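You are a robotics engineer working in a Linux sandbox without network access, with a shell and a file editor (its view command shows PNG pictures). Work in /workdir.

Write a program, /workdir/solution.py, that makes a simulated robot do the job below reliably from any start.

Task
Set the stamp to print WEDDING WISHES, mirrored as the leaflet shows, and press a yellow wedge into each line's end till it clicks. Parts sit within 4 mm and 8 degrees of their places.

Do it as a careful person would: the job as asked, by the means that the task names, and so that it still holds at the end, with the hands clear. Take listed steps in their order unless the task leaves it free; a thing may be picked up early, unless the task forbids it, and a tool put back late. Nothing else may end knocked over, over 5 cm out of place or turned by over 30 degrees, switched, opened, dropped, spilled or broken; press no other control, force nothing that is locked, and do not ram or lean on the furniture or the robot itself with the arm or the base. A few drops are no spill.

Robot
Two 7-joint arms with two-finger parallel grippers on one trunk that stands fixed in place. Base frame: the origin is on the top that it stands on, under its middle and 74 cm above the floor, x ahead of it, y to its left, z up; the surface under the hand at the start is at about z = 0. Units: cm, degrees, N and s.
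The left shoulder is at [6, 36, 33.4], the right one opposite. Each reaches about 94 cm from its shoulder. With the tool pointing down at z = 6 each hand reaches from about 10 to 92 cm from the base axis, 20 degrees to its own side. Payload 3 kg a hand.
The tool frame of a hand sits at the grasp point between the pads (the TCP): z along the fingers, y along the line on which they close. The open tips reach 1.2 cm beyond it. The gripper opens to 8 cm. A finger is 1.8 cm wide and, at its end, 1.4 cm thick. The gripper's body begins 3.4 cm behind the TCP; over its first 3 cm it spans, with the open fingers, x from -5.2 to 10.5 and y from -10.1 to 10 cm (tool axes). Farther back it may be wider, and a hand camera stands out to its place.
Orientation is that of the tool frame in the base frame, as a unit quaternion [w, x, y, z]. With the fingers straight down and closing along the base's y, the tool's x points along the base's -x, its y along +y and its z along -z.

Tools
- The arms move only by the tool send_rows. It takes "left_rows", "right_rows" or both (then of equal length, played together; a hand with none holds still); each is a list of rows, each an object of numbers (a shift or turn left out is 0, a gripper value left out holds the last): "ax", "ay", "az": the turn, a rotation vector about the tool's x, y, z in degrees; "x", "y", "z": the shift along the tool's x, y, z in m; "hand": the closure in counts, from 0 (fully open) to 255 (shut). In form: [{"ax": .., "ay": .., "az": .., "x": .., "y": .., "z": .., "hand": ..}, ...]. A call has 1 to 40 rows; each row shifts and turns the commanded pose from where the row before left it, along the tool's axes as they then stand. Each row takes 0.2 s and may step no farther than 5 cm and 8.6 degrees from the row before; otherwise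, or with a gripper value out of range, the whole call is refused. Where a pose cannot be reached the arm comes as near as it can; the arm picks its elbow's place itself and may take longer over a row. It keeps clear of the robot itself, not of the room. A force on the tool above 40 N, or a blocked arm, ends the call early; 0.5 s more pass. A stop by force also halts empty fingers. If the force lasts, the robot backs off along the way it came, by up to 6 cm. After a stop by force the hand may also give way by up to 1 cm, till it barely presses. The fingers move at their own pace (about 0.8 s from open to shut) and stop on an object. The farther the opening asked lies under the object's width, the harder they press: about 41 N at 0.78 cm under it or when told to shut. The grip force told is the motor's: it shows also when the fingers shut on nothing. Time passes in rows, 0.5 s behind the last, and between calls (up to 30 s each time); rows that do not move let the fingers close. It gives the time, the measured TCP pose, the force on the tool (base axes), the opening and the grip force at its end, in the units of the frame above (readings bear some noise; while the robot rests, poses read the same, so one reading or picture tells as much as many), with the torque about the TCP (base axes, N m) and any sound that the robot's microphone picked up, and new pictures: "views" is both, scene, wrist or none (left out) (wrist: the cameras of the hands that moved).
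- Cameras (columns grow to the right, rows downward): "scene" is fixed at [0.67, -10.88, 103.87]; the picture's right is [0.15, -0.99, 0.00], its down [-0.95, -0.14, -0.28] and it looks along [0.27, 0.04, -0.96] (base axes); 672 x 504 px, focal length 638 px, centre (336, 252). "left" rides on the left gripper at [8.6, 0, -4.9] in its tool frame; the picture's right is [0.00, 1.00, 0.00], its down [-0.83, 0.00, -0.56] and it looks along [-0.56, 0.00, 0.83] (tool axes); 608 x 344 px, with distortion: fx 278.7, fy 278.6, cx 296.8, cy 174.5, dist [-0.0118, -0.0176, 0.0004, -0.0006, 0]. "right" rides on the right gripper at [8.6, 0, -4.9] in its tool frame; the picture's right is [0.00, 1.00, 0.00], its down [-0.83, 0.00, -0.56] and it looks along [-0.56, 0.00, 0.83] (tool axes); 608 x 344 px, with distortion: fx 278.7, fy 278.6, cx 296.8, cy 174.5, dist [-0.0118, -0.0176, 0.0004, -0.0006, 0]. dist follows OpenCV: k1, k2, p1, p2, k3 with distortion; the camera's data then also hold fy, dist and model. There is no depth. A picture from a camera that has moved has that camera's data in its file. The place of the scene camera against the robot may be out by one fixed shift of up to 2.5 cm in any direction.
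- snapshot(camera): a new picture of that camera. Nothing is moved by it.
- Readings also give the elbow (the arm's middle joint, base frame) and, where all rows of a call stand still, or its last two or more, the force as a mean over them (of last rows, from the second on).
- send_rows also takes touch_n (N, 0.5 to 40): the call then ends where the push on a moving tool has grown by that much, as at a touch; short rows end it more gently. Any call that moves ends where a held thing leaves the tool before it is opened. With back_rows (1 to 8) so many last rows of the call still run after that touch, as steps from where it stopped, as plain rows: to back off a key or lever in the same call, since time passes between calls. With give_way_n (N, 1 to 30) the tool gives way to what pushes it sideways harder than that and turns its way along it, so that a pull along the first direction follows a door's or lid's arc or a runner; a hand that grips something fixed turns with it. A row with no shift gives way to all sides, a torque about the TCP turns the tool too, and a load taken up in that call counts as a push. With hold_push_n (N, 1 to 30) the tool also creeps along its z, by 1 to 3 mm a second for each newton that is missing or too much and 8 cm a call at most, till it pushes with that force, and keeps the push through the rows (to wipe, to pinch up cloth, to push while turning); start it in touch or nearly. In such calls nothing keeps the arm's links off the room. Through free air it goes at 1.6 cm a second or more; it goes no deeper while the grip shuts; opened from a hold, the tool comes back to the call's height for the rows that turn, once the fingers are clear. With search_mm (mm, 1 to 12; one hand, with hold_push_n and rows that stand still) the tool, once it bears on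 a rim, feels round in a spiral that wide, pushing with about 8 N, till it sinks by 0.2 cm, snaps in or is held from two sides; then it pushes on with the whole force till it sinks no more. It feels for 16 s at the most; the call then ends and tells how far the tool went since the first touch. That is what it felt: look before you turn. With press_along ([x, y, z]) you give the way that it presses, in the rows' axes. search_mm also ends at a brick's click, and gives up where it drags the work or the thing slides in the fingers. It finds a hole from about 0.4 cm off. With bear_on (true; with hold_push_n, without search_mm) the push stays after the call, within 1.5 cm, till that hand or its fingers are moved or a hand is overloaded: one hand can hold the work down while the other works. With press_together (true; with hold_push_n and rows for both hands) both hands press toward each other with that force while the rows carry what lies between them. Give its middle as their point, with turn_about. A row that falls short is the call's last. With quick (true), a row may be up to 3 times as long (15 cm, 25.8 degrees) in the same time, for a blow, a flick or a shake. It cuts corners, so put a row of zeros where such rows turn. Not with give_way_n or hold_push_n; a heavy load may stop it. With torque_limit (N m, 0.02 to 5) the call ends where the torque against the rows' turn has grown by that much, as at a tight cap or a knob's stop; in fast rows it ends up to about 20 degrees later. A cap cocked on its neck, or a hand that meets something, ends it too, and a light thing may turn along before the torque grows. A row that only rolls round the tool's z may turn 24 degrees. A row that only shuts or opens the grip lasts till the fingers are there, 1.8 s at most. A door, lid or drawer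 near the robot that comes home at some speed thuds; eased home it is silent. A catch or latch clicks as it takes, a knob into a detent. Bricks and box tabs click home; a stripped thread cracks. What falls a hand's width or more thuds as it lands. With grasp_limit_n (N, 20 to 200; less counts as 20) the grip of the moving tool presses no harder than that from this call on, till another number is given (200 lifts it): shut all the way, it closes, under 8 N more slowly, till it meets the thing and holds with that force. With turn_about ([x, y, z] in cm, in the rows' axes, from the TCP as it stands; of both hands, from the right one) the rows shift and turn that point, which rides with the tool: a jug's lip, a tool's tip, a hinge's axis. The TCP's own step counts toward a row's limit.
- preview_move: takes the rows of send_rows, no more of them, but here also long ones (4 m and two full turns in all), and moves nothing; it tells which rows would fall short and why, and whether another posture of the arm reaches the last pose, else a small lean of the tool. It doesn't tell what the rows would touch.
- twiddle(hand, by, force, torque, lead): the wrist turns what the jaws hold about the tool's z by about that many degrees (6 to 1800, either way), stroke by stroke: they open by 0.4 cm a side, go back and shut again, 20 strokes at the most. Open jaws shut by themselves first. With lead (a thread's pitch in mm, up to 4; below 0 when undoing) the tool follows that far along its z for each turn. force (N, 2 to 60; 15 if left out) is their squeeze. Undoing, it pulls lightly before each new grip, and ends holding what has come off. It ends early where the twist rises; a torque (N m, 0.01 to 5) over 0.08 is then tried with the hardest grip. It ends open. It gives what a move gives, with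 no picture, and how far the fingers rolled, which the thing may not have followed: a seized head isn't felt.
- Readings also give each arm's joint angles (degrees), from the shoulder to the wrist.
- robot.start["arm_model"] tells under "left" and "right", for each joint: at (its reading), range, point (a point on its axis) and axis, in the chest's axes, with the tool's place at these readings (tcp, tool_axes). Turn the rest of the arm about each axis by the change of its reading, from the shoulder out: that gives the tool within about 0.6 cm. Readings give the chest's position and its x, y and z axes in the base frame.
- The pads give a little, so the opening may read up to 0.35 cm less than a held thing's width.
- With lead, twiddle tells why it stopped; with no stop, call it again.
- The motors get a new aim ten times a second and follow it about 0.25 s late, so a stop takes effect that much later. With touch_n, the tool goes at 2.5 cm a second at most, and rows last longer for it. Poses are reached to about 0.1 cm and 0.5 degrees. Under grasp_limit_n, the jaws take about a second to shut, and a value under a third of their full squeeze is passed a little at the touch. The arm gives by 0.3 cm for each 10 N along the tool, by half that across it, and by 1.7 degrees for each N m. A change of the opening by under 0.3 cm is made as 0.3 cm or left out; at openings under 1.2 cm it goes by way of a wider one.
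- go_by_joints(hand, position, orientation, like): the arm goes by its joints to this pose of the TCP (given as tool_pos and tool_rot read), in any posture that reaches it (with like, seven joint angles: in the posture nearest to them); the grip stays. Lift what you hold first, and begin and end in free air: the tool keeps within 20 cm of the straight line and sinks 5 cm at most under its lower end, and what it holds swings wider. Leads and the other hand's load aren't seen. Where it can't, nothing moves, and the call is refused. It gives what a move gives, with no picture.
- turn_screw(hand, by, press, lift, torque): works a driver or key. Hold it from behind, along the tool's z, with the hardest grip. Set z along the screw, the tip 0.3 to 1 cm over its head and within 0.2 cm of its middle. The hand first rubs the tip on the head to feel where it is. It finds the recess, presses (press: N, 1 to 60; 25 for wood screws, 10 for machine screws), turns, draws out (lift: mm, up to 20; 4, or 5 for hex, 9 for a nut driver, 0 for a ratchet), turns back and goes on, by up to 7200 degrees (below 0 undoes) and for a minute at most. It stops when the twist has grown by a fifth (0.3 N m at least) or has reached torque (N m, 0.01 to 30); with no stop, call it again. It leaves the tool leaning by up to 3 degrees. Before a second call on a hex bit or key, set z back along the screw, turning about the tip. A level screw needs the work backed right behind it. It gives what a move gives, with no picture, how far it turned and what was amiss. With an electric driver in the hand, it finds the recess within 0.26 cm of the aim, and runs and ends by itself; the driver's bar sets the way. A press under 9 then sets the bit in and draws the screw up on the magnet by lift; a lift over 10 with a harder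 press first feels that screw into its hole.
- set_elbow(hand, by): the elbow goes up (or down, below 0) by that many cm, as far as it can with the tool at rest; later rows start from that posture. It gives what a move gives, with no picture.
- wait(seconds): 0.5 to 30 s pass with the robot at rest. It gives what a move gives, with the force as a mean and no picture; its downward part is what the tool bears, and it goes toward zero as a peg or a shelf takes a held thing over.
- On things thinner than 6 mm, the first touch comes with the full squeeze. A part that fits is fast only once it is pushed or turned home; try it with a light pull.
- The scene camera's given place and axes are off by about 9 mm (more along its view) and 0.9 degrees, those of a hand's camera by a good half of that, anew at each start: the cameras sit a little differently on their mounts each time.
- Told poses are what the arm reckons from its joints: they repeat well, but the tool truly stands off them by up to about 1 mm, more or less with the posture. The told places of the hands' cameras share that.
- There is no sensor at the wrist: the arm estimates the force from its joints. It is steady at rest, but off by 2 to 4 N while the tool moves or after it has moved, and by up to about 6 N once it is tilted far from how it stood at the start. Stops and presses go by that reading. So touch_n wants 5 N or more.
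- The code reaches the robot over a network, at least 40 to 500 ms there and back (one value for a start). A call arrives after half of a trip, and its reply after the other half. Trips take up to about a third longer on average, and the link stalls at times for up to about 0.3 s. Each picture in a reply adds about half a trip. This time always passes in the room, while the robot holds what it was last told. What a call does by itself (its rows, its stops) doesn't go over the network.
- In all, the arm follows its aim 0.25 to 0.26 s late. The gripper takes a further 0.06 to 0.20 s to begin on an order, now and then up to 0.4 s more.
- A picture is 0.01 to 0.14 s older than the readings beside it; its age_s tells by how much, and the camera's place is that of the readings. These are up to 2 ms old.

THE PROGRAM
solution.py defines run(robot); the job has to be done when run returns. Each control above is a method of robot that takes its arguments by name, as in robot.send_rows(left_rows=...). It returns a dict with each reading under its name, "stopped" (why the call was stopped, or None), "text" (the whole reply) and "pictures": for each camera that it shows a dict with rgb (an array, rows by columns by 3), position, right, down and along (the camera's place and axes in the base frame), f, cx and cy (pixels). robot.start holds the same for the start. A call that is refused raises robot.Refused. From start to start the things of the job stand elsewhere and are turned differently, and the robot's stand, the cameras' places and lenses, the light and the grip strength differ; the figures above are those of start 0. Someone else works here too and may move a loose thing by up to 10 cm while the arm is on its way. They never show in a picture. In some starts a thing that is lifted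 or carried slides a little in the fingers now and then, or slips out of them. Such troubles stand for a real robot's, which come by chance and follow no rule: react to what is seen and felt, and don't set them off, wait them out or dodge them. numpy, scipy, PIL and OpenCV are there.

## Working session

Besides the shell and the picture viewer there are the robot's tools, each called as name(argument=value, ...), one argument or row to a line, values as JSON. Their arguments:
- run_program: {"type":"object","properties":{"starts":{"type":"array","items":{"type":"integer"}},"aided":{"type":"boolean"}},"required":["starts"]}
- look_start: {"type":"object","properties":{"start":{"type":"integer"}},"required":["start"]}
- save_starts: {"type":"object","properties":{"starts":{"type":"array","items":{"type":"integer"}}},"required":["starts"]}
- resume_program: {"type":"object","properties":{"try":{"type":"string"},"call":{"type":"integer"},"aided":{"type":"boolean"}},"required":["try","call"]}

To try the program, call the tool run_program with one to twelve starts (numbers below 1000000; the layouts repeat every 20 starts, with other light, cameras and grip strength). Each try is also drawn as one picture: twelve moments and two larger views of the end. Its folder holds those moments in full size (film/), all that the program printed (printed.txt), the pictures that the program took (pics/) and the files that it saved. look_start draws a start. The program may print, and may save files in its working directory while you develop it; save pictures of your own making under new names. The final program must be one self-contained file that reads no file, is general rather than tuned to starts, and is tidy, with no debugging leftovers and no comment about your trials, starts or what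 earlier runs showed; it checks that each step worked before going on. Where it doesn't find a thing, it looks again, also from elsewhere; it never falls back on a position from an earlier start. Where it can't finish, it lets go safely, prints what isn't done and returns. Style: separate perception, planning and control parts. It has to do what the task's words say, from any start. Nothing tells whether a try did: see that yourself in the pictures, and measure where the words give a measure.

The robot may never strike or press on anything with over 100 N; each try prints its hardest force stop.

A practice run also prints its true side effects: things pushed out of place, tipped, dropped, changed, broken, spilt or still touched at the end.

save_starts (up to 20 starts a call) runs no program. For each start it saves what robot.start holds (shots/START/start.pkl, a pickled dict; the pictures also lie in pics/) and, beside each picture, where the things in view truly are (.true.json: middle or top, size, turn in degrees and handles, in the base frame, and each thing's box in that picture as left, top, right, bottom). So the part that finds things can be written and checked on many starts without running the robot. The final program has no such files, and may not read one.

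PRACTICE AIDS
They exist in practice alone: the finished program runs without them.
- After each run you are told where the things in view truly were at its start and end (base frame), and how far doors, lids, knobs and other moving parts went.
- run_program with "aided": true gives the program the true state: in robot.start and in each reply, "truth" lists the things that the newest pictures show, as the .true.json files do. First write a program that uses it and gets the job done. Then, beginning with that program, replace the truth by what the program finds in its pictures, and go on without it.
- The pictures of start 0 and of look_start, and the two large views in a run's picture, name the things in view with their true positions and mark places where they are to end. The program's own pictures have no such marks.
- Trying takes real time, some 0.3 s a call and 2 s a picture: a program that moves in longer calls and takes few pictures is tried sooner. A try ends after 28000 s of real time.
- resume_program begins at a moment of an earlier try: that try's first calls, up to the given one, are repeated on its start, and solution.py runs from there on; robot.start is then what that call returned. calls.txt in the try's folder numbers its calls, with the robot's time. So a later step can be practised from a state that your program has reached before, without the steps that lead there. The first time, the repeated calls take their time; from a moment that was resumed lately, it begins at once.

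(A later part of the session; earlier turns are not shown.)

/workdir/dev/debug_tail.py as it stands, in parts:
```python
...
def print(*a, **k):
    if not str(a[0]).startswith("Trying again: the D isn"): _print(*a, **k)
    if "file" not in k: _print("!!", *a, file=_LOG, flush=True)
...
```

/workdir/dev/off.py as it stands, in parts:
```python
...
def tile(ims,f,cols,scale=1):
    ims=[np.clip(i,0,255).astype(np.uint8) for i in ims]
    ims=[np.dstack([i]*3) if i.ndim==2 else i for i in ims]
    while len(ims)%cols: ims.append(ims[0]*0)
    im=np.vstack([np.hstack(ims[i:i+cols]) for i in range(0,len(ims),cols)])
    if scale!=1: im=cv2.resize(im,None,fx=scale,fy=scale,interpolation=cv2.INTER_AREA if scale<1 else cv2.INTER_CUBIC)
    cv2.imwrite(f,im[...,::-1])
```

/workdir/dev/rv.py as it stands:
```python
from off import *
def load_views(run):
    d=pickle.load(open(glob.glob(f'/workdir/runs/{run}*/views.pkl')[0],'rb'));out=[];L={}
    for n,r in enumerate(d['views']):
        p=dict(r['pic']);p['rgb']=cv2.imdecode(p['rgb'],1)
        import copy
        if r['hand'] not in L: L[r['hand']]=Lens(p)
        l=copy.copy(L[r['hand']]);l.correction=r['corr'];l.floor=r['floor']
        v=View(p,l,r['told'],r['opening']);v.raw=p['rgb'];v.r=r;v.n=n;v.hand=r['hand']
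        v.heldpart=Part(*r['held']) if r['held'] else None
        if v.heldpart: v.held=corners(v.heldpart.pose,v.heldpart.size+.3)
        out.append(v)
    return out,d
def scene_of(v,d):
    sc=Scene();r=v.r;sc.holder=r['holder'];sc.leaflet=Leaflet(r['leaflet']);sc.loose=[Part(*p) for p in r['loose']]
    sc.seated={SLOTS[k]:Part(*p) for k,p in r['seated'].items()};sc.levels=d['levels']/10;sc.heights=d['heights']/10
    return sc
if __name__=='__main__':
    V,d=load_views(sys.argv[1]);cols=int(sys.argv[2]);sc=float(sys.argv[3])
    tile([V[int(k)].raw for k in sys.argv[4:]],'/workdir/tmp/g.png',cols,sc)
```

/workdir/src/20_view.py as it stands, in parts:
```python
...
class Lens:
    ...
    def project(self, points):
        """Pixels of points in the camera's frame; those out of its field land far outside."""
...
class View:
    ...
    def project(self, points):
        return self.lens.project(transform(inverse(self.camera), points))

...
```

run_program(
  starts=[109,111,112,113,114,115,116,117,118,126,120,121],
  aided=true,
)

```text
start 109: the program ran to its end; ended at 1290 s after 785 calls; force stops 0; side effects: none; picture: runs/018_start109/film.png
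truly, at the start (base frame, cm): type holder middle [27.3, -9.2, 1.4], turned -168.0 degrees; letter e block middle [36.7, 21.1, 1.5], turned 103.0 degrees; letter d block middle [34.2, -51.8, 1.5], turned -91.0 degrees; letter d block middle [24.9, 21.7, 1.5], turned -104.0 degrees; letter i block middle [28.1, 8.1, 1.5], turned 159.0 degrees; letter n block middle [34.5, -37.8, 1.5], turned -87.0 degrees; letter g block middle [43.0, 13.5, 1.5], turned -97.0 degrees; letter w block middle [42.2, -51.2, 1.5], turned 38.0 degrees; letter i block middle [23.3, 31.4, 1.1], turned -129.0 degrees; letter h block middle [34.3, -44.8, 1.5], turned -94.0 degrees; letter e block middle [19.7, 6.7, 1.1], turned -174.0 degrees; letter s block middle [35.9, 15.6, 1.5], turned 132.0 degrees; locking wedge middle [43.0, 6.5, 1.3], turned -90.0 degrees; locking wedge middle [27.5, -37.7, 1.3], turned -91.0 degrees; stamp leaflet middle [62.6, -12.0, 13.3], turned -91.0 degrees; green letter tray middle [34.3, -44.8, 0.6], turned -91.0 degrees
truly, at the end (base frame, cm): type holder middle [27.0, -9.2, 1.4], turned -168.0 degrees; letter w block middle [21.5, -8.3, 2.9], turned -169.0 degrees; letter e block middle [28.6, -6.9, 2.9], turned -168.0 degrees; letter d block middle [25.0, -11.7, 2.9], turned -168.0 degrees; letter d block middle [26.7, -11.4, 2.9], turned -168.0 degrees; letter i block middle [23.3, -7.9, 2.9], turned 11.0 degrees; letter n block middle [30.3, -10.7, 2.9], turned -168.0 degrees; letter g block middle [32.1, -10.3, 2.9], turned -168.0 degrees; letter w block middle [21.4, -12.5, 2.9], turned -168.0 degrees; letter i block middle [28.5, -11.0, 2.9], turned -168.0 degrees; letter s block middle [25.0, -7.6, 2.9], turned -168.0 degrees; letter h block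 middle [26.8, -7.2, 2.9], turned -168.0 degrees; letter e block middle [23.2, -12.1, 2.9], turned -168.0 degrees; letter s block middle [30.4, -6.5, 2.9], turned 12.0 degrees; locking wedge middle [33.7, -10.0, 2.7], turned 11.0 degrees; locking wedge middle [31.9, -6.1, 2.7], turned -168.0 degrees
Trying again: the I isn't where it was
The stamp is set and locked.
seated 15 views 77 real 1400s

start 111: the program ran to its end; ended at 1010 s after 674 calls; force stops 0; side effects: none; picture: runs/018_start111/film.png
truly, at the start (base frame, cm): type holder middle [29.9, -8.2, 1.4], turned -4.0 degrees; letter w block middle [29.1, -41.2, 1.5], turned -84.0 degrees; letter e block middle [35.0, 15.2, 1.5], turned -94.0 degrees; letter d block middle [36.4, -47.9, 1.5], turned -88.0 degrees; letter d block middle [32.5, 11.0, 1.5], turned -65.0 degrees; letter i block middle [39.3, 25.2, 1.5], turned -24.0 degrees; letter n block middle [35.9, -33.9, 1.5], turned -84.0 degrees; letter g block middle [43.0, 18.5, 1.5], turned -97.0 degrees; letter w block middle [42.6, -44.7, 1.5], turned 99.0 degrees; letter i block middle [24.8, 17.6, 1.5], turned 144.0 degrees; letter s block middle [29.4, -48.2, 1.5], turned -79.0 degrees; letter h block middle [36.1, -40.9, 1.5], turned -91.0 degrees; letter e block middle [30.7, 22.1, 1.5], turned 178.0 degrees; letter s block middle [25.4, 12.1, 1.5], turned -104.0 degrees; locking wedge middle [43.0, 11.5, 1.3], turned -90.0 degrees; locking wedge middle [28.9, -34.2, 1.3], turned -88.0 degrees
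truly, at the end (base frame, cm): type holder middle [30.6, -8.2, 1.4], turned -4.0 degrees; letter w block middle [35.6, -10.6, 2.9], turned -4.0 degrees; letter e block middle [34.9, -6.4, 2.9], turned -3.0 degrees; letter d block middle [31.3, -6.1, 2.9], turned -3.0 degrees; letter d block middle [33.1, -6.3, 2.9], turned -3.0 degrees; letter i block middle [33.8, -10.4, 2.9], turned -4.0 degrees; letter n block middle [27.7, -5.9, 2.9], turned -3.0 degrees; letter g block middle [25.9, -5.8, 2.9], turned -3.0 degrees; letter w block middle [36.7, -6.5, 2.9], turned -3.0 degrees; letter i block middle [29.5, -6.0, 2.9], turned 177.0 degrees; letter s block middle [26.5, -10.0, 2.9], turned -3.0 degrees; letter h block middle [30.2, -10.2, 2.9], turned 176.0 degrees; letter e block middle [28.4, -10.1, 2.9], turned -3.0 degrees; letter s block middle [32.0, -10.3, 2.9], turned 176.0 degrees; locking wedge middle [24.3, -5.7, 2.7], turned 177.0 degrees; locking wedge middle [25.0, -9.9, 2.7], turned -3.0 degrees
The stamp is set and locked.
seated 15 views 73 real 1073s

start 112: the program ran to its end; ended at 1028 s after 736 calls; force stops 0; side effects: none; picture: runs/018_start112/film.png
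truly, at the start (base frame, cm): type holder middle [27.1, -9.3, 1.4], turned 95.0 degrees; letter w block middle [27.9, -35.4, 1.5], turned -91.0 degrees; letter e block middle [28.0, 32.6, 1.5], turned -44.0 degrees; letter d block middle [34.3, -42.9, 1.5], turned -95.0 degrees; letter d block middle [38.5, 42.4, 1.1], turned 75.0 degrees; letter i block middle [39.2, 19.4, 1.5], turned 168.0 degrees; letter n block middle [35.5, -29.0, 1.5], turned -91.0 degrees; letter g block middle [43.0, 23.5, 1.5], turned -97.0 degrees; letter w block middle [41.1, -43.9, 1.5], turned 168.0 degrees; letter i block middle [21.8, 33.6, 1.1], turned -166.0 degrees; letter s block middle [27.3, -42.3, 1.5], turned -86.0 degrees; letter h block middle [34.9, -35.9, 1.5], turned -98.0 degrees; letter e block middle [37.7, 26.9, 1.5], turned -95.0 degrees; letter s block middle [33.0, 20.6, 1.5], turned -92.0 degrees; locking wedge middle [43.0, 16.5, 1.3], turned -90.0 degrees; locking wedge middle [28.5, -28.4, 1.3], turned -95.0 degrees
truly, at the end (base frame, cm): type holder middle [27.2, -8.8, 1.4], turned 96.0 degrees; letter w block middle [24.5, -3.0, 2.9], turned 96.0 degrees; letter e block middle [24.7, -4.8, 2.9], turned 96.0 degrees; letter d block middle [25.0, -8.4, 2.9], turned 96.0 degrees; letter d block middle [24.9, -6.6, 2.9], turned 96.0 degrees; letter i block middle [28.9, -5.2, 2.9], turned 96.0 degrees; letter n block middle [25.4, -11.9, 2.9], turned -84.0 degrees; letter g block middle [25.6, -13.7, 2.9], turned 96.0 degrees; letter w block middle [28.7, -3.4, 2.9], turned 96.0 degrees; letter i block middle [25.3, -10.1, 2.9], turned 96.0 degrees; letter s block middle [29.1, -7.0, 2.9], turned -85.0 degrees; letter h block middle [29.2, -8.8,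 2.9], turned -85.0 degrees; letter e block middle [29.4, -10.6, 2.9], turned 96.0 degrees; letter s block middle [29.6, -12.5, 2.9], turned -85.0 degrees; locking wedge middle [29.8, -14.1, 2.7], turned -84.0 degrees; locking wedge middle [25.8, -15.4, 2.7], turned -84.0 degrees
Trying again: the E can't be taken as planned
The stamp is set and locked.
seated 15 views 78 real 1097s

start 113: the program ran to its end; ended at 1093 s after 713 calls; force stops 0; side effects: none; picture: runs/018_start113/film.png
truly, at the start (base frame, cm): type holder middle [32.5, -13.5, 1.4], turned -61.0 degrees; letter w block middle [23.1, -38.4, 1.5], turned -89.0 degrees; letter e block middle [19.0, 31.7, 1.5], turned -51.0 degrees; letter d block middle [29.7, -45.8, 1.5], turned -93.0 degrees; letter d block middle [26.7, 22.6, 1.5], turned -163.0 degrees; letter i block middle [24.8, 42.6, 1.1], turned 104.0 degrees; letter n block middle [30.5, -31.8, 1.5], turned -89.0 degrees; letter g block middle [36.6, 22.1, 1.5], turned -97.0 degrees; letter w block middle [38.8, -41.8, 1.5], turned -64.0 degrees; letter i block middle [20.0, 27.2, 1.5], turned 109.0 degrees; letter s block middle [22.7, -45.4, 1.5], turned -84.0 degrees; letter h block middle [30.1, -38.8, 1.5], turned -96.0 degrees; letter e block middle [33.9, 42.7, 1.1], turned 112.0 degrees; letter s block middle [24.8, 28.9, 1.5], turned -139.0 degrees; locking wedge middle [36.6, 15.1, 1.3], turned -90.0 degrees; locking wedge middle [23.6, -31.4, 1.3], turned -93.0 degrees
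truly, at the end (base frame, cm): type holder middle [32.7, -13.8, 1.4], turned -61.0 degrees; letter w block middle [33.5, -19.3, 2.9], turned -61.0 degrees; letter e block middle [29.9, -13.0, 2.9], turned -61.0 degrees; letter d block middle [34.9, -13.4, 2.9], turned -61.0 degrees; letter d block middle [35.7, -15.0, 2.9], turned -61.0 degrees; letter i block middle [32.6, -17.8, 2.9], turned -61.0 degrees; letter n block middle [33.1, -10.2, 2.9], turned -61.0 degrees; letter g block middle [32.2, -8.6, 2.9], turned -61.0 degrees; letter w block middle [37.5, -18.1, 2.9], turned -61.0 degrees; letter i block middle [34.0, -11.8, 2.9], turned 119.0 degrees; letter s block middle [29.0, -11.4, 2.9], turned -60.0 degrees; letter h block middle [30.8, -14.6, 2.9], turned -61.0 degrees; letter e block middle [36.6, -16.6, 2.9], turned -62.0 degrees; letter s block middle [31.7, -16.2, 2.9], turned 119.0 degrees; locking wedge middle [31.4, -7.2, 2.7], turned -61.0 degrees; locking wedge middle [28.2, -10.0, 2.7], turned -60.0 degrees
The stamp is set and locked.
seated 15 views 77 real 1181s

start 114: the program ran to its end; ended at 843 s after 598 calls; force stops 0; side effects: none; picture: runs/018_start114/film.png
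truly, at the start (base frame, cm): type holder middle [28.4, 4.1, 1.4], turned -28.0 degrees; letter w block middle [28.2, -25.7, 1.5], turned -80.0 degrees; letter e block middle [38.5, 41.3, 1.5], turned 97.0 degrees; letter d block middle [35.9, -32.0, 1.5], turned -84.0 degrees; letter d block middle [36.0, 33.5, 1.5], turned -81.0 degrees; letter i block middle [36.2, 26.9, 1.5], turned -54.0 degrees; letter n block middle [34.4, -18.0, 1.5], turned -80.0 degrees; letter g block middle [43.0, 33.5, 1.5], turned -97.0 degrees; letter w block middle [39.3, -18.6, 1.5], turned 102.0 degrees; letter i block middle [31.2, 29.3, 1.5], turned -147.0 degrees; letter s block middle [29.0, -32.7, 1.5], turned -75.0 degrees; letter h block middle [35.2, -25.0, 1.5], turned -87.0 degrees; letter e block middle [25.1, 29.2, 1.5], turned -127.0 degrees; letter s block middle [21.7, 34.6, 1.1], turned 93.0 degrees; locking wedge middle [43.0, 26.5, 1.3], turned -90.0 degrees; locking wedge middle [27.5, -18.8, 1.3], turned -84.0 degrees
truly, at the end (base frame, cm): type holder middle [29.2, 3.6, 1.4], turned -28.0 degrees; letter w block middle [35.4, 2.6, 2.9], turned -28.0 degrees; letter e block middle [26.4, 2.7, 2.9], turned -28.0 degrees; letter d block middle [30.6, 5.1, 2.9], turned -28.0 degrees; letter d block middle [32.2, 4.3, 2.9], turned -28.0 degrees; letter i block middle [29.0, 5.9, 2.9], turned -28.0 degrees; letter n block middle [27.4, 6.8, 2.9], turned -28.0 degrees; letter g block middle [25.9, 7.6, 2.9], turned -28.0 degrees; letter w block middle [32.8, -0.6, 2.9], turned -28.0 degrees; letter i block middle [31.2, 0.2, 2.9], turned 152.0 degrees; letter s block middle [29.6, 1.0, 2.9], turned -28.0 degrees; letter h block middle [28.0, 1.8, 2.9],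 turned -28.0 degrees; letter e block middle [33.8, 3.4, 2.9], turned -28.0 degrees; letter s block middle [24.8, 3.5, 2.9], turned 152.0 degrees; locking wedge middle [24.5, 8.4, 2.7], turned -28.0 degrees; locking wedge middle [23.4, 4.3, 2.7], turned -28.0 degrees
Trying again: the H isn't where it was
The stamp is set and locked.
seated 15 views 71 real 924s

start 115: the program ran to its end; ended at 860 s after 625 calls; force stops 0; side effects: none; picture: runs/018_start115/film.png
truly, at the start (base frame, cm): type holder middle [34.0, -6.4, 1.4], turned 48.0 degrees; letter w block middle [28.4, -35.4, 1.5], turned -89.0 degrees; letter e block middle [27.0, 39.5, 1.1], turned 113.0 degrees; letter d block middle [35.0, -42.7, 1.5], turned -93.0 degrees; letter d block middle [25.1, 31.5, 1.5], turned 79.0 degrees; letter i block middle [26.6, 24.3, 1.5], turned 39.0 degrees; letter n block middle [35.7, -28.7, 1.5], turned -89.0 degrees; letter g block middle [43.0, 23.5, 1.5], turned -97.0 degrees; letter w block middle [51.3, -34.4, 1.1], turned -53.0 degrees; letter i block middle [21.0, 16.7, 1.1], turned -147.0 degrees; letter s block middle [28.0, -42.4, 1.5], turned -84.0 degrees; letter h block middle [35.4, -35.7, 1.5], turned -96.0 degrees; letter e block middle [32.2, 38.4, 1.1], turned 23.0 degrees; letter s block middle [39.1, 32.1, 1.5], turned -115.0 degrees; locking wedge middle [43.0, 16.5, 1.3], turned -90.0 degrees; locking wedge middle [28.7, -28.4, 1.3], turned -93.0 degrees
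truly, at the end (base frame, cm): type holder middle [34.4, -6.0, 1.4], turned 48.0 degrees; letter w block middle [36.9, -0.1, 2.9], turned 48.0 degrees; letter e block middle [35.7, -1.5, 2.9], turned 48.0 degrees; letter d block middle [34.5, -2.8, 2.9], turned 48.0 degrees; letter d block middle [33.3, -4.2, 2.9], turned 48.0 degrees; letter i block middle [32.0, -5.5, 2.9], turned 48.0 degrees; letter n block middle [30.8, -6.8, 2.9], turned -132.0 degrees; letter g block middle [29.6, -8.2, 2.9], turned 48.0 degrees; letter w block middle [39.4, -3.5, 2.9], turned 48.0 degrees; letter i block middle [38.1, -4.9, 2.9], turned -132.0 degrees; letter s block middle [33.3, -10.2, 2.9], turned -132.0 degrees; letter h block middle [35.7, -7.6, 2.9], turned -132.0 degrees; letter e block middle [34.5, -8.9, 2.9], turned 48.0 degrees; letter s block middle [36.9, -6.2, 2.9], turned -132.0 degrees; locking wedge middle [32.2, -11.4, 2.7], turned -132.0 degrees; locking wedge middle [28.6, -9.4, 2.7], turned -132.0 degrees
The stamp is set and locked.
seated 15 views 73 real 935s

start 116: the program ran to its end; ended at 942 s after 669 calls; force stops 0; side effects: none; picture: runs/018_start116/film.png
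truly, at the start (base frame, cm): type holder middle [32.1, -8.3, 1.4], turned -160.0 degrees; letter w block middle [28.2, -38.5, 1.5], turned -81.0 degrees; letter e block middle [26.9, 18.5, 1.5], turned 54.0 degrees; letter d block middle [35.8, -44.9, 1.5], turned -85.0 degrees; letter d block middle [36.0, 23.5, 1.5], turned -81.0 degrees; letter i block middle [32.5, 41.7, 1.1], turned -125.0 degrees; letter n block middle [34.6, -30.9, 1.5], turned -81.0 degrees; letter g block middle [43.0, 23.5, 1.5], turned -97.0 degrees; letter w block middle [39.8, -33.7, 1.5], turned -17.0 degrees; letter i block middle [24.8, 30.1, 1.5], turned -73.0 degrees; letter s block middle [28.9, -45.5, 1.5], turned -76.0 degrees; letter h block middle [35.2, -37.9, 1.5], turned -88.0 degrees; letter e block middle [37.9, 17.1, 1.5], turned -132.0 degrees; letter s block middle [21.6, 34.3, 1.1], turned -144.0 degrees; locking wedge middle [43.0, 16.5, 1.3], turned -90.0 degrees; locking wedge middle [27.6, -31.6, 1.3], turned -85.0 degrees
truly, at the end (base frame, cm): type holder middle [31.5, -8.4, 1.4], turned -160.0 degrees; letter w block middle [26.6, -12.5, 2.9], turned -160.0 degrees; letter e block middle [28.2, -11.9, 2.9], turned -160.0 degrees; letter d block middle [31.6, -10.6, 2.9], turned -160.0 degrees; letter d block middle [29.9, -11.2, 2.9], turned -160.0 degrees; letter i block middle [33.3, -10.0, 2.9], turned -160.0 degrees; letter n block middle [35.0, -9.3, 2.9], turned -160.0 degrees; letter g block middle [36.7, -8.8, 2.9], turned -160.0 degrees; letter w block middle [26.0, -8.3, 2.9], turned -160.0 degrees; letter i block middle [27.6, -7.7, 2.9], turned -160.0 degrees; letter s block middle [34.4, -5.2, 2.9], turned 20.0 degrees; letter h block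 middle [31.0, -6.5, 2.9], turned -160.0 degrees; letter e block middle [32.7, -5.9, 2.9], turned -160.0 degrees; letter s block middle [29.3, -7.1, 2.9], turned -160.0 degrees; locking wedge middle [38.3, -8.2, 2.7], turned -160.0 degrees; locking wedge middle [36.0, -4.6, 2.7], turned -160.0 degrees
Trying again: the wedge isn't where it was
The stamp is set and locked.
seated 15 views 75 real 1085s

start 117: the program ran to its end; ended at 387 s after 271 calls; force stops 0; side effects: none; picture: runs/018_start117/film.png
truly, at the start (base frame, cm): type holder middle [28.5, -12.1, 1.4], turned -173.0 degrees; letter w block middle [28.6, -39.4, 1.5], turned -85.0 degrees; letter e block middle [20.6, 27.5, 1.1], turned 113.0 degrees; letter d block middle [35.7, -46.2, 1.5], turned -89.0 degrees; letter d block middle [38.9, 15.6, 1.5], turned 116.0 degrees; letter i block middle [26.0, 33.6, 1.5], turned -127.0 degrees; letter n block middle [35.4, -32.2, 1.5], turned -85.0 degrees; letter g block middle [43.0, 23.5, 1.5], turned -97.0 degrees; letter w block middle [39.5, -45.2, 1.5], turned 145.0 degrees; letter i block middle [32.7, 17.0, 1.5], turned 0.0 degrees; letter s block middle [28.7, -46.4, 1.5], turned -80.0 degrees; letter h block middle [35.6, -39.2, 1.5], turned -92.0 degrees; letter e block middle [30.4, 42.5, 1.1], turned 139.0 degrees; letter s block middle [23.4, 42.4, 1.1], turned -63.0 degrees; locking wedge middle [43.0, 16.5, 1.3], turned -90.0 degrees; locking wedge middle [28.4, -32.4, 1.3], turned -89.0 degrees
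truly, at the end (base frame, cm): type holder middle [28.5, -12.1, 1.4], turned -173.0 degrees; letter w block middle [28.6, -39.4, 1.5], turned -85.0 degrees; letter e block middle [24.5, -14.7, 2.9], turned -173.0 degrees; letter d block middle [35.7, -46.2, 1.5], turned -89.0 degrees; letter d block middle [27.8, -14.2, 3.3], turned -173.0 degrees; letter i block middle [26.0, 33.6, 1.5], turned -127.0 degrees; letter n block middle [35.4, -32.2, 1.5], turned -85.0 degrees; letter g block middle [43.0, 23.5, 1.5], turned -97.0 degrees; letter w block middle [22.7, -14.9, 2.9], turned -173.0 degrees; letter i block middle [32.7, 17.0, 1.5], turned 0.0 degrees; letter s block middle [28.7, -46.4, 1.5], turned -80.0 degrees; letter h block middle [35.6, -39.2, 1.5], turned -92.0 degrees; letter e block middle [30.4, 42.5, 1.1], turned 139.0 degrees; letter s block middle [23.4, 42.4, 1.1], turned -63.0 degrees; locking wedge middle [43.0, 16.5, 1.3], turned -90.0 degrees; locking wedge middle [28.4, -32.4, 1.3], turned -89.0 degrees
Trying again: the D slipped out of the left hand
Stopping: missing parts
Not seated: D, D, I, N, G, W, I, S, H, E, S, wedge, wedge
seated 2 views 43 real 361s

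start 118: the program ran to its end; ended at 936 s after 631 calls; force stops 0; side effects: none; picture: runs/018_start118/film.png
truly, at the start (base frame, cm): type holder middle [37.9, -8.4, 1.4], turned 44.0 degrees; letter w block middle [28.6, -36.0, 1.5], turned -92.0 degrees; letter e block middle [31.4, 40.1, 1.1], turned -127.0 degrees; letter d block middle [34.8, -43.7, 1.5], turned -96.0 degrees; letter d block middle [37.3, 41.0, 1.1], turned -115.0 degrees; letter i block middle [30.2, 16.0, 1.5], turned -54.0 degrees; letter n block middle [36.2, -29.8, 1.5], turned -92.0 degrees; letter g block middle [42.5, 23.0, 1.5], turned -97.0 degrees; letter w block middle [40.6, -44.6, 1.5], turned -5.0 degrees; letter i block middle [35.8, 25.5, 1.5], turned 107.0 degrees; letter s block middle [27.9, -43.0, 1.5], turned -87.0 degrees; letter h block middle [35.5, -36.7, 1.5], turned -99.0 degrees; letter e block middle [24.5, 32.1, 1.5], turned -108.0 degrees; letter s block middle [27.3, 20.4, 1.5], turned -128.0 degrees; locking wedge middle [42.5, 16.0, 1.3], turned -90.0 degrees; locking wedge middle [29.3, -29.1, 1.3], turned -96.0 degrees
truly, at the end (base frame, cm): type holder middle [38.4, -7.8, 1.4], turned 44.0 degrees; letter w block middle [43.6, -5.8, 2.9], turned 43.0 degrees; letter e block middle [40.1, -3.4, 2.9], turned 44.0 degrees; letter d block middle [37.4, -5.9, 2.9], turned 44.0 degrees; letter d block middle [38.8, -4.6, 2.9], turned 44.0 degrees; letter i block middle [36.2, -7.1, 2.9], turned -136.0 degrees; letter n block middle [34.9, -8.4, 2.9], turned -136.0 degrees; letter g block middle [33.5, -9.6, 2.9], turned 43.0 degrees; letter w block middle [41.4, -2.1, 2.9], turned 44.0 degrees; letter i block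 middle [42.3, -7.0, 2.9], turned 43.0 degrees; letter s block middle [37.0, -11.9, 2.9], turned -137.0 degrees; letter h block middle [39.7, -9.5, 2.9], turned -137.0 degrees; letter e block middle [38.3, -10.7, 2.9], turned 43.0 degrees; letter s block middle [40.9, -8.2, 2.9], turned -137.0 degrees; locking wedge middle [35.8, -13.1, 2.7], turned -137.0 degrees; locking wedge middle [32.3, -10.8, 2.7], turned -137.0 degrees
Trying again: the W isn't where it was
The stamp is set and locked.
seated 15 views 73 real 1004s

start 126: the program ran to its end; ended at 966 s after 640 calls; force stops 0; side effects: none; picture: runs/018_start126/film.png
truly, at the start (base frame, cm): type holder middle [37.7, 6.5, 1.4], turned 72.0 degrees; letter w block middle [28.1, -19.8, 1.5], turned -80.0 degrees; letter e block middle [32.9, 46.1, 1.5], turned 70.0 degrees; letter d block middle [35.8, -26.0, 1.5], turned -84.0 degrees; letter d block middle [30.6, 31.8, 1.5], turned 70.0 degrees; letter i block middle [37.2, 56.1, 1.1], turned 157.0 degrees; letter n block middle [34.3, -12.1, 1.5], turned -80.0 degrees; letter g block middle [43.9, 37.6, 1.5], turned -94.0 degrees; letter w block middle [39.7, -22.9, 1.5], turned 170.0 degrees; letter i block middle [26.2, 47.6, 1.5], turned 171.0 degrees; letter s block middle [28.9, -26.7, 1.5], turned -75.0 degrees; letter h block middle [35.1, -19.0, 1.5], turned -87.0 degrees; letter e block middle [31.4, 36.8, 1.5], turned -15.0 degrees; letter s block middle [29.1, 43.0, 1.5], turned -98.0 degrees; locking wedge middle [44.3, 30.6, 1.3], turned -87.0 degrees; locking wedge middle [27.4, -12.8, 1.3], turned -84.0 degrees
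truly, at the end (base frame, cm): type holder middle [38.2, 7.9, 1.4], turned 73.0 degrees; letter w block middle [41.7, 12.3, 2.9], turned 73.0 degrees; letter e block middle [39.6, 5.3, 2.9], turned 73.0 degrees; letter d block middle [36.4, 9.1, 2.9], turned 73.0 degrees; letter d block middle [36.9, 10.8, 2.9], turned 73.0 degrees; letter i block middle [35.9, 7.3, 2.9], turned 73.0 degrees; letter n block middle [35.4, 5.6, 2.9], turned -107.0 degrees; letter g block middle [34.9, 3.9, 2.9], turned 73.0 degrees; letter w block middle [38.0, 14.2, 2.9], turned 74.0 degrees; letter i block middle [41.1, 10.6, 2.9], turned 73.0 degrees; letter s block middle [40.6, 8.8, 2.9], turned -107.0 degrees; letter h block middle [40.1, 7.1, 2.9], turned -107.0 degrees; letter e block middle [37.5, 12.5, 2.9], turned 73.0 degrees; letter s block middle [39.1, 3.6, 2.9], turned -107.0 degrees; locking wedge middle [38.6, 2.1, 2.7], turned -107.0 degrees; locking wedge middle [34.4, 2.3, 2.7], turned -107.0 degrees
Trying again: the D can't be taken as planned
Trying again: the N isn't where it was
The stamp is set and locked.
seated 15 views 73 real 1047s

start 120: the program ran to its end; ended at 1138 s after 778 calls; force stops 0; side effects: none; picture: runs/018_start120/film.png
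truly, at the start (base frame, cm): type holder middle [35.3, -11.7, 1.4], turned -175.0 degrees; letter w block middle [29.2, -44.0, 1.5], turned -84.0 degrees; letter e block middle [31.4, 31.6, 1.1], turned 175.0 degrees; letter d block middle [36.4, -50.7, 1.5], turned -88.0 degrees; letter d block middle [34.8, 15.3, 1.5], turned 56.0 degrees; letter i block middle [25.9, 23.4, 1.5], turned 47.0 degrees; letter n block middle [35.9, -36.7, 1.5], turned -84.0 degrees; letter g block middle [43.0, 13.5, 1.5], turned -97.0 degrees; letter w block middle [47.6, -46.3, 1.5], turned 24.0 degrees; letter i block middle [25.1, 11.5, 1.5], turned -99.0 degrees; letter s block middle [29.4, -51.0, 1.5], turned -79.0 degrees; letter h block middle [36.1, -43.7, 1.5], turned -91.0 degrees; letter e block middle [23.9, 28.9, 1.1], turned 70.0 degrees; letter s block middle [33.8, 22.7, 1.5], turned 135.0 degrees; locking wedge middle [43.0, 6.5, 1.3], turned -90.0 degrees; locking wedge middle [28.9, -37.0, 1.3], turned -88.0 degrees
truly, at the end (base frame, cm): type holder middle [34.6, -11.7, 1.4], turned -175.0 degrees; letter w block middle [28.7, -14.2, 2.9], turned -175.0 degrees; letter e block middle [30.5, -14.1, 2.9], turned -175.0 degrees; letter d block middle [32.3, -13.9, 2.9], turned -175.0 degrees; letter d block middle [34.1, -13.8, 2.9], turned -175.0 degrees; letter i block middle [35.9, -13.6, 2.9], turned -175.0 degrees; letter n block middle [37.7, -13.4, 2.9], turned -174.0 degrees; letter g block middle [39.5, -13.3, 2.9], turned -174.0 degrees; letter w block middle [29.2, -10.1, 2.9], turned -175.0 degrees; letter i block middle [31.0, -9.9, 2.9], turned -175.0 degrees; letter s block middle [32.8, -9.8, 2.9], turned 5.0 degrees; letter h block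 middle [34.6, -9.6, 2.9], turned -175.0 degrees; letter e block middle [36.4, -9.5, 2.9], turned -175.0 degrees; letter s block middle [38.2, -9.3, 2.9], turned -175.0 degrees; locking wedge middle [39.9, -9.1, 2.7], turned -175.0 degrees; locking wedge middle [41.1, -13.1, 2.7], turned -174.0 degrees
Trying again: the W can't be taken as planned
The stamp is set and locked.
seated 15 views 78 real 1252s

start 121: the program ran to its end; ended at 810 s after 565 calls; force stops 0; side effects: none; picture: runs/018_start121/film.png
truly, at the start (base frame, cm): type holder middle [37.7, -6.9, 1.4], turned 109.0 degrees; letter w block middle [29.0, -34.5, 1.5], turned -86.0 degrees; letter e block middle [38.5, 32.6, 1.5], turned 166.0 degrees; letter d block middle [36.0, -41.5, 1.5], turned -90.0 degrees; letter d block middle [38.2, 24.2, 1.5], turned 88.0 degrees; letter i block middle [32.5, 16.0, 1.5], turned 87.0 degrees; letter n block middle [36.0, -27.5, 1.5], turned -86.0 degrees; letter g block middle [43.2, 21.7, 1.5], turned -95.0 degrees; letter w block middle [43.8, -50.8, 1.1], turned -44.0 degrees; letter i block middle [32.9, 24.5, 1.5], turned 18.0 degrees; letter s block middle [29.0, -41.5, 1.5], turned -81.0 degrees; letter h block middle [36.0, -34.5, 1.5], turned -93.0 degrees; letter e block middle [28.7, 32.1, 1.5], turned -134.0 degrees; letter s block middle [29.0, 21.6, 1.5], turned -91.0 degrees; locking wedge middle [43.4, 14.7, 1.3], turned -88.0 degrees; locking wedge middle [29.0, -27.5, 1.3], turned -90.0 degrees
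truly, at the end (base frame, cm): type holder middle [37.3, -6.3, 1.4], turned 108.0 degrees; letter w block middle [37.6, -0.7, 2.9], turned 108.0 degrees; letter e block middle [34.0, -2.9, 2.9], turned 108.0 degrees; letter d block middle [35.2, -6.3, 2.9], turned 108.0 degrees; letter d block middle [34.7, -4.6, 2.9], turned 108.0 degrees; letter i block middle [35.7, -8.0, 2.9], turned 108.0 degrees; letter n block middle [36.3, -9.7, 2.9], turned -72.0 degrees; letter g block middle [36.9, -11.5, 2.9], turned 108.0 degrees; letter w block middle [33.5, -1.2, 2.9], turned 108.0 degrees; letter i block middle [38.3, -2.4, 2.9], turned 108.0 degrees; letter s block middle [40.5, -9.3, 2.9], turned -72.0 degrees; letter h block middle [39.4, -5.9, 2.9], turned -72.0 degrees; letter e block middle [39.9, -7.6, 2.9], turned 108.0 degrees; letter s block middle [38.8, -4.2, 2.9], turned -72.0 degrees; locking wedge middle [41.0, -10.9, 2.7], turned -73.0 degrees; locking wedge middle [37.4, -13.0, 2.7], turned -72.0 degrees
The stamp is set and locked.
seated 15 views 68 real 885s
```

```bash
cd /workdir && cat dev/lg.sh; bash dev/lg.sh 018_start117 "slipped" 1 12 12 230; echo; bash dev/lg.sh 017_start213 "slipped" 1 10 25 230; echo;  bash dev/lg.sh 015_start105 "slipped" 1 6 6 230
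```

```text
#!/bin/bash
# lg.sh run pattern occurrence before after
f=/workdir/runs/$1/log.txt; n=$(grep -n -- "$2" $f | sed -n "${3}p" | cut -d: -f1)
sed -n "$((n-$4)),$((n+$5))p" $f | sed 's/ j\[[^]]*\]//; s/ de[0-9]* *//; s/^ *//; s/, /,/g; s/stopped in row \([0-9]*\).*row.s line.*/TOUCH/' | cut -c1-${6:-150}
#206 joints [30,-1,14,153,1,28,84] 
#207 t314.0 l 15r [37.16,-0.14,7.66,-59.9,-0.04] o2.99 F[-0.1,1.1,0.6]
#208 joints [40,17,8,141,-7,22,-6] 
#209 t316.1 l 1r [37.11,-0.16,7.67,-59.75,-0.04] o2.99 F[0.5,0.3,0.3]
view27 left held None
= locate_loose view27 D[37.01,-0.12,1.1] turn[0.0,0.0,119.6] s0.98 [0.0s]
#210 t317.3 l 2r [37.13,-0.33,5.12,-60.26,0.06] o2.99 F[0.7,2.0,0.7]
#211 t319.4 l 7r [37.14,-0.34,2.61,-60.26,0.06] o2.99 F[-0.8,-0.5,1.6]
#212 t320.4 l 1r [37.15,-0.32,2.62,-60.26,0.03] o2.09 F[-0.4,-1.1,1.9]
#213 t322.0 l 5r [37.09,-0.31,7.65,-60.26,0.03] o2.09 F[-0.8,0.8,-0.3]
> seat  D[2.53,2.06,2.9] turn[0.0,0.0,0.0] s0.00
#214 t324.7 l 10r [27.17,-14.46,8.84,7.11,-0.02] o0.0 F[-0.3,1.6,1.4]stopped in row 10 (left hand): the held thing left the tool; the commanded pose is now the measured one 
!! Trying again: the D slipped out of the left hand
> search 
#216 t328.0 l 12r [32.07,-18.41,15.26,-64.18,33.77] o0.0 F[0.9,0.9,-0.4]
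#217 t328.8 l 1r [32.07,-18.41,15.23,-64.06,33.82] o0.0 F[0.9,0.2,-0.4]
view28 left held None
#219 t330.4 l 3r [23.47,-18.22,15.2,-58.44,33.92] o0.0 F[-1.5,0.9,0.6]
#220 t331.3 l 1r [23.5,-18.22,15.21,-58.51,33.85] o0.0 F[-1.5,0.9,0.6]
view29 left held None
#222 t333.0 l 4r [39.48,-18.18,15.25,-58.35,34.0] o0.0 F[-1.1,0.2,0.1]
#223 t333.8 l 1r [39.47,-18.15,15.27,-58.2,33.99] o0.0 F[-1.0,1.0,0.5]
view30 left held None
#225 t335.9 l 6r [41.06,1.97,15.3,-43.93,33.73] o0.0 F[-0.6,1.7,-1.3]
#226 t336.8 l 1r [41.08,1.98,15.29,-44.0,33.8] o0.0 F[-0.8,2.3,-1.1]

#84 t106.6 r 1r [38.75,-41.89,7.45,26.44,15.06] o2.61 F[0.1,2.0,1.5]
view18 right held None
= locate_loose view18 W[38.76,-41.84,1.5] turn[0.0,0.0,-63.9] s0.98 [0.0s]
#85 t107.8 r 2r [38.79,-41.85,5.1,25.98,15.06] o2.61 F[1.5,-0.4,1.9]
#86 t109.8 r 7r [38.82,-41.8,2.51,25.98,15.06] o2.61 F[0.5,-0.4,3.1]
#87 t110.8 r 1r [38.82,-41.81,2.53,25.89,15.22] o1.76 F[0.5,-0.3,3.1]
#88 t112.4 r 5r [38.74,-41.82,7.52,25.89,15.22] o1.76 F[0.4,0.4,-0.6]
> set_down  [34.0,0.0,1.94,30.0,15.0]
#89 t114.6 r 8r [36.34,-20.81,7.42,27.99,15.1] o1.76 F[1.2,-1.1,0.3]
#90 t116.0 r 8r [34.91,-8.12,7.41,28.86,15.19] o0.0 F[0.8,-1.0,1.4]stopped in row 5 (right hand): the held thing left the tool; the commanded pose is now the measured one 
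!! Trying again: the W slipped out of the right hand
#91 t116.8 r 1r [34.9,-8.09,7.7,28.84,15.16] o0.0 F[0.5,-0.5,0.7]
> search 
#93 t118.3 r 4r [41.19,-5.22,15.28,41.02,34.03] o0.0 F[0.6,-1.6,2.3]
#94 t119.1 r 1r [41.18,-5.2,15.26,40.88,34.0] o0.0 F[0.6,-1.8,2.2]
view19 right held None
#96 t120.5 r 3r [31.67,-4.71,15.3,50.66,33.9] o0.0 F[2.0,-0.7,3.3]
#97 t121.3 r 1r [31.74,-4.71,15.3,50.52,33.97] o0.0 F[2.0,-0.7,3.3]
view20 right held None
#99 t123.2 r 5r [46.58,-7.51,15.86,20.51,23.94] o0.0 F[0.3,0.0,0.8]
#100 t124.0 r 1r [46.53,-7.5,15.86,20.75,23.96] o0.0 F[0.6,-0.2,0.7]
view21 right held None
#102 t125.5 r 4r [41.2,-1.98,15.25,44.05,33.95] o0.0 F[2.4,-2.1,2.7]
#103 t126.3 r 1r [41.19,-1.96,15.26,43.96,33.86] o0.0 F[2.8,-2.0,3.6]
view22 right held None
#105 t127.9 r 4r [26.13,-1.22,15.24,60.14,33.99] o0.0 F[1.5,-0.9,3.8]
#106 t128.7 r 1r [26.2,-1.21,15.27,59.93,34.11] o0.0 F[1.5,-1.1,3.9]
view23 right held None
#108 t130.7 r 6r [27.74,-22.75,15.29,31.36,34.12] o0.0 F[0.6,1.0,1.7]
#109 t131.5 r 1r [27.73,-22.68,15.28,31.53,34.17] o0.0 F[0.7,1.0,1.2]
view24 right held None
#111 t133.2 r 4r [42.17,-23.55,15.21,18.75,34.17] o0.0 F[0.0,1.3,3.1]
#112 t134.1 r 1r [42.13,-23.52,15.24,18.87,34.06] o0.0 F[0.0,1.1,3.3]
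view25 right held None
#114 t135.7 r 3r [43.23,-34.86,15.26,2.0,33.97] o0.0 F[1.1,1.2,2.3]
#115 t136.9 r 3r [44.23,-46.15,15.29,-15.15,34.07] o0.0 F[1.0,1.0,2.6]

#225 t384.4 l 1r [28.3,44.63,3.35,37.18,30.07] o2.1 F[-1.0,0.0,2.8]
#226 t386.2 l 4r [28.31,44.63,7.93,37.18,30.07] o2.06 F[0.4,0.5,0.8]
> set_down  [28.0,6.0,3.01,30.0,30.0]
#227 t388.5 l 7r [28.18,25.29,7.74,33.71,30.04] o2.06 F[-1.1,0.0,2.2]
#228 t391.0 l 7r [28.03,6.05,7.55,30.26,30.15] o2.06 F[-0.2,1.2,0.7]
#229 joints [26,10,20,152,48,36,32] stopped (left hand): the held thing left the tool; the commanded pose is now the measured one
!! Trying again: the I slipped out of the left hand
#230 t393.6 l 1r [27.99,6.16,7.57,30.29,30.18] o0.0 F[-0.4,0.6,2.5]
> search 
#232 t397.4 l 12r [33.88,2.81,15.07,-49.89,33.88] o0.0 F[-0.1,2.7,0.1]
#233 t398.5 l 1r [33.85,2.78,15.1,-50.02,33.91] o0.0 F[0.1,2.7,0.6]
view32 left held None
#234 t401.0 l 5r [32.62,20.59,22.73,-19.76,22.17] o0.0 F[-0.8,-0.2,0.9]
```

```bash
cd /workdir/dev && cat > t40.py <<'EOF'
from rv import *
for run in ['017_start211','017_start212','017_start214','017_start216']:
    V,d=load_views(run)
    ex={}
    for v in V:
        t=v.r.get('tag')
        if isinstance(t,tuple): ex.setdefault(t[1],[]).append(v)
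    print(run,len(V),'search',[v.n for v in V if v.r.get('tag')=='search'])
    for c,vs in ex.items():
        T=[t for v in vs for t in (v.r['truth'] or []) if np.linalg.norm(np.array(t['centre'])-c)<.3]
        print('  ',{k:v for k,v in T[0].items() if k not in('box',)} if T else c,[v.n for v in vs])
EOF
python3 t40.py
```

```text
017_start211 71 search [33, 34, 35, 36, 37, 38, 39, 40]
   {'name': 'letter d block', 'centre': [32.7, 2.1, 0.9], 'size': [1.8, 2.2, 2.2], 'yaw': -62.0, 'tilt': 90, 'foot_top_z': [0.0, 1.8]} [41, 42, 43, 44, 45]
   {'name': 'letter n block', 'centre': [35.8, -20.3, 1.1], 'size': [1.8, 2.2, 2.2], 'yaw': 120.0, 'tilt': 90, 'foot_top_z': [0.0, 2.2]} [46, 47, 48, 49, 50]
   {'name': 'letter i block', 'centre': [43.8, -24.9, 1.1], 'size': [1.8, 2.2, 2.2], 'yaw': 53.0, 'tilt': 180, 'foot_top_z': [0.0, 2.2]} [51, 52, 53, 54, 55]
   {'name': 'letter h block', 'centre': [23.5, -9.0, 3.6], 'size': [1.8, 2.2, 2.2], 'yaw': -60.0, 'tilt': 90, 'foot_top_z': [2.7, 4.5]} [56, 57, 58, 59, 60]
   {'name': 'locking wedge', 'centre': [32.4, 12.4, 1.0], 'size': [1.2, 2.2, 1.8], 'yaw': -2.0, 'tilt': 90, 'foot_top_z': [0.4, 1.6]} [61, 62, 63, 64, 65]
   {'name': 'locking wedge', 'centre': [28.1, -5.8, 2.7], 'size': [1.2, 2.2, 1.8], 'yaw': 91.0, 'tilt': 180, 'foot_top_z': [1.8, 3.6]} [66, 67, 68, 69, 70]
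017_start212 70 search [34, 35, 36, 37, 38, 39, 40, 41]
   {'name': 'letter d block', 'centre': [46.5, -26.7, 1.3], 'size': [1.8, 2.2, 2.2], 'yaw': 38.0, 'tilt': 90, 'foot_top_z': [0.4, 2.2]} [42, 43, 44, 45, 46]
   {'name': 'letter g block', 'centre': [29.4, 3.3, 1.1], 'size': [1.8, 2.2, 2.2], 'yaw': -19.0, 'tilt': 90, 'foot_top_z': [0.0, 2.2]} [47, 48, 49, 50, 51]
   {'name': 'letter h block', 'centre': [16.8, -9.2, 1.3], 'size': [1.8, 2.2, 2.2], 'yaw': -127.0, 'tilt': 144, 'foot_top_z': [-0.2, 2.7]} [52, 53, 54]
   {'name': 'letter s block', 'centre': [40.8, -3.0, 0.9], 'size': [1.8, 2.2, 2.2], 'yaw': 17.0, 'tilt': 90, 'foot_top_z': [0.0, 1.8]} [55, 56, 57, 58, 59]
   {'name': 'locking wedge', 'centre': [45.6, 33.6, 1.3], 'size': [1.2, 2.2, 1.8], 'yaw': -66.0, 'tilt': 180, 'foot_top_z': [0.4, 2.2]} [60, 61, 62, 63, 64]
   {'name': 'locking wedge', 'centre': [34.7, -21.4, 0.6], 'size': [1.2, 2.2, 1.8], 'yaw': 48.0, 'tilt': 90, 'foot_top_z': [0.0, 1.2]} [65, 66, 67, 68, 69]
017_start214 60 search [33, 34, 35, 36, 37, 38, 39, 40]
   {'name': 'letter i block', 'centre': [31.3, -30.8, 1.5], 'size': [1.8, 2.2, 2.2], 'yaw': 36.0, 'tilt': 180, 'foot_top_z': [0.4, 2.6]} [41, 42, 43]
   {'name': 'letter s block', 'centre': [14.4, -0.3, 0.9], 'size': [1.8, 2.2, 2.2], 'yaw': 22.0, 'tilt': 90, 'foot_top_z': [0.0, 1.8]} [44, 45, 46]
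   {'name': 'letter h block', 'centre': [25.9, 7.9, 3.1], 'size': [1.8, 2.2, 2.2], 'yaw': 70.0, 'tilt': 90, 'foot_top_z': [1.8, 4.5]} [47, 48, 49, 50, 51]
   {'name': 'locking wedge', 'centre': [28.8, 6.0, 2.9], 'size': [1.2, 2.2, 1.8], 'yaw': 62.0, 'tilt': 63, 'foot_top_z': [1.7, 4.1]} [52, 53, 54, 55, 56]
   {'name': 'locking wedge', 'centre': [22.8, -14.9, 1.0], 'size': [1.2, 2.2, 1.8], 'yaw': -123.0, 'tilt': 90, 'foot_top_z': [0.4, 1.6]} [57, 58, 59]
017_start216 77 search [34, 35, 36, 37, 38, 39, 40, 41]
   {'name': 'letter d block', 'centre': [26.6, 11.8, 1.5], 'size': [1.8, 2.2, 2.2], 'yaw': 90.0, 'tilt': 180, 'foot_top_z': [0.4, 2.6]} [42, 43, 44, 45, 46]
   {'name': 'letter i block', 'centre': [24.6, 27.5, 1.6], 'size': [1.8, 2.2, 2.2], 'yaw': -3.0, 'tilt': 116, 'foot_top_z': [0.3, 2.9]} [47, 48, 49]
   {'name': 'letter n block', 'centre': [30.0, 31.8, 1.5], 'size': [1.8, 2.2, 2.2], 'yaw': 165.0, 'tilt': 90, 'foot_top_z': [0.4, 2.6]} [50, 51, 52]
   {'name': 'letter g block', 'centre': [39.3, -18.5, 1.1], 'size': [1.8, 2.2, 2.2], 'yaw': -163.0, 'tilt': 90, 'foot_top_z': [0.0, 2.2]} [53, 54, 55, 56, 57]
   {'name': 'letter h block', 'centre': [34.8, -5.0, 3.4], 'size': [1.8, 2.2, 2.2], 'yaw': 45.0, 'tilt': 39, 'foot_top_z': [1.7, 5.2]} [58, 59, 60, 61, 62]
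   {'name': 'letter s block', 'centre': [35.3, -36.3, 1.5], 'size': [1.8, 2.2, 2.2], 'yaw': -56.0, 'tilt': 90, 'foot_top_z': [0.4, 2.6]} [63, 64, 65, 66]
   {'name': 'locking wedge', 'centre': [32.1, 6.8, 0.6], 'size': [1.2, 2.2, 1.8], 'yaw': 15.0, 'tilt': 90, 'foot_top_z': [0.0, 1.2]} [67, 68, 69, 70, 71]
   {'name': 'locking wedge', 'centre': [30.5, -11.0, 3.3], 'size': [1.2, 2.2, 1.8], 'yaw': -22.0, 'tilt': 111, 'foot_top_z': [1.8, 4.8]} [72, 73, 74, 75, 76]
```

```bash
cd /workdir/dev && cat > t41.py <<'EOF'
from rv import *
def strays(run):
    V,d=load_views(run);ex={}
    for v in V:
        t=v.r.get('tag')
        if isinstance(t,tuple): ex.setdefault(t[1],[]).append(v)
    out=[]
    for c,vs in ex.items():
        T=[t for v in vs for t in (v.r['truth'] or []) if np.linalg.norm(np.array(t['centre'])-c)<.3]
        out.append((np.array(c),T[0],vs))
    return V,d,out
def crop(v,c,R=50):
    p=v.project(c);return cv2.getRectSubPix(v.raw,(2*R,2*R),(float(p[0]),float(p[1])))
if __name__=='__main__':
    ims=[]
    for run in sys.argv[1:]:
        V,d,S_=strays(run)
        for c,t,vs in S_:
            row=[crop(v,c) for v in vs];row+=[row[0]*0]*(5-len(row));ims+=row
    tile(ims,'/workdir/tmp/g.png',10,1.6)
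EOF
python3 t41.py 017_start211 017_start212 && cp ../tmp/g.png ../tmp/g1.png && python3 t41.py 017_start214 017_start216
```

```text
(no output)
```

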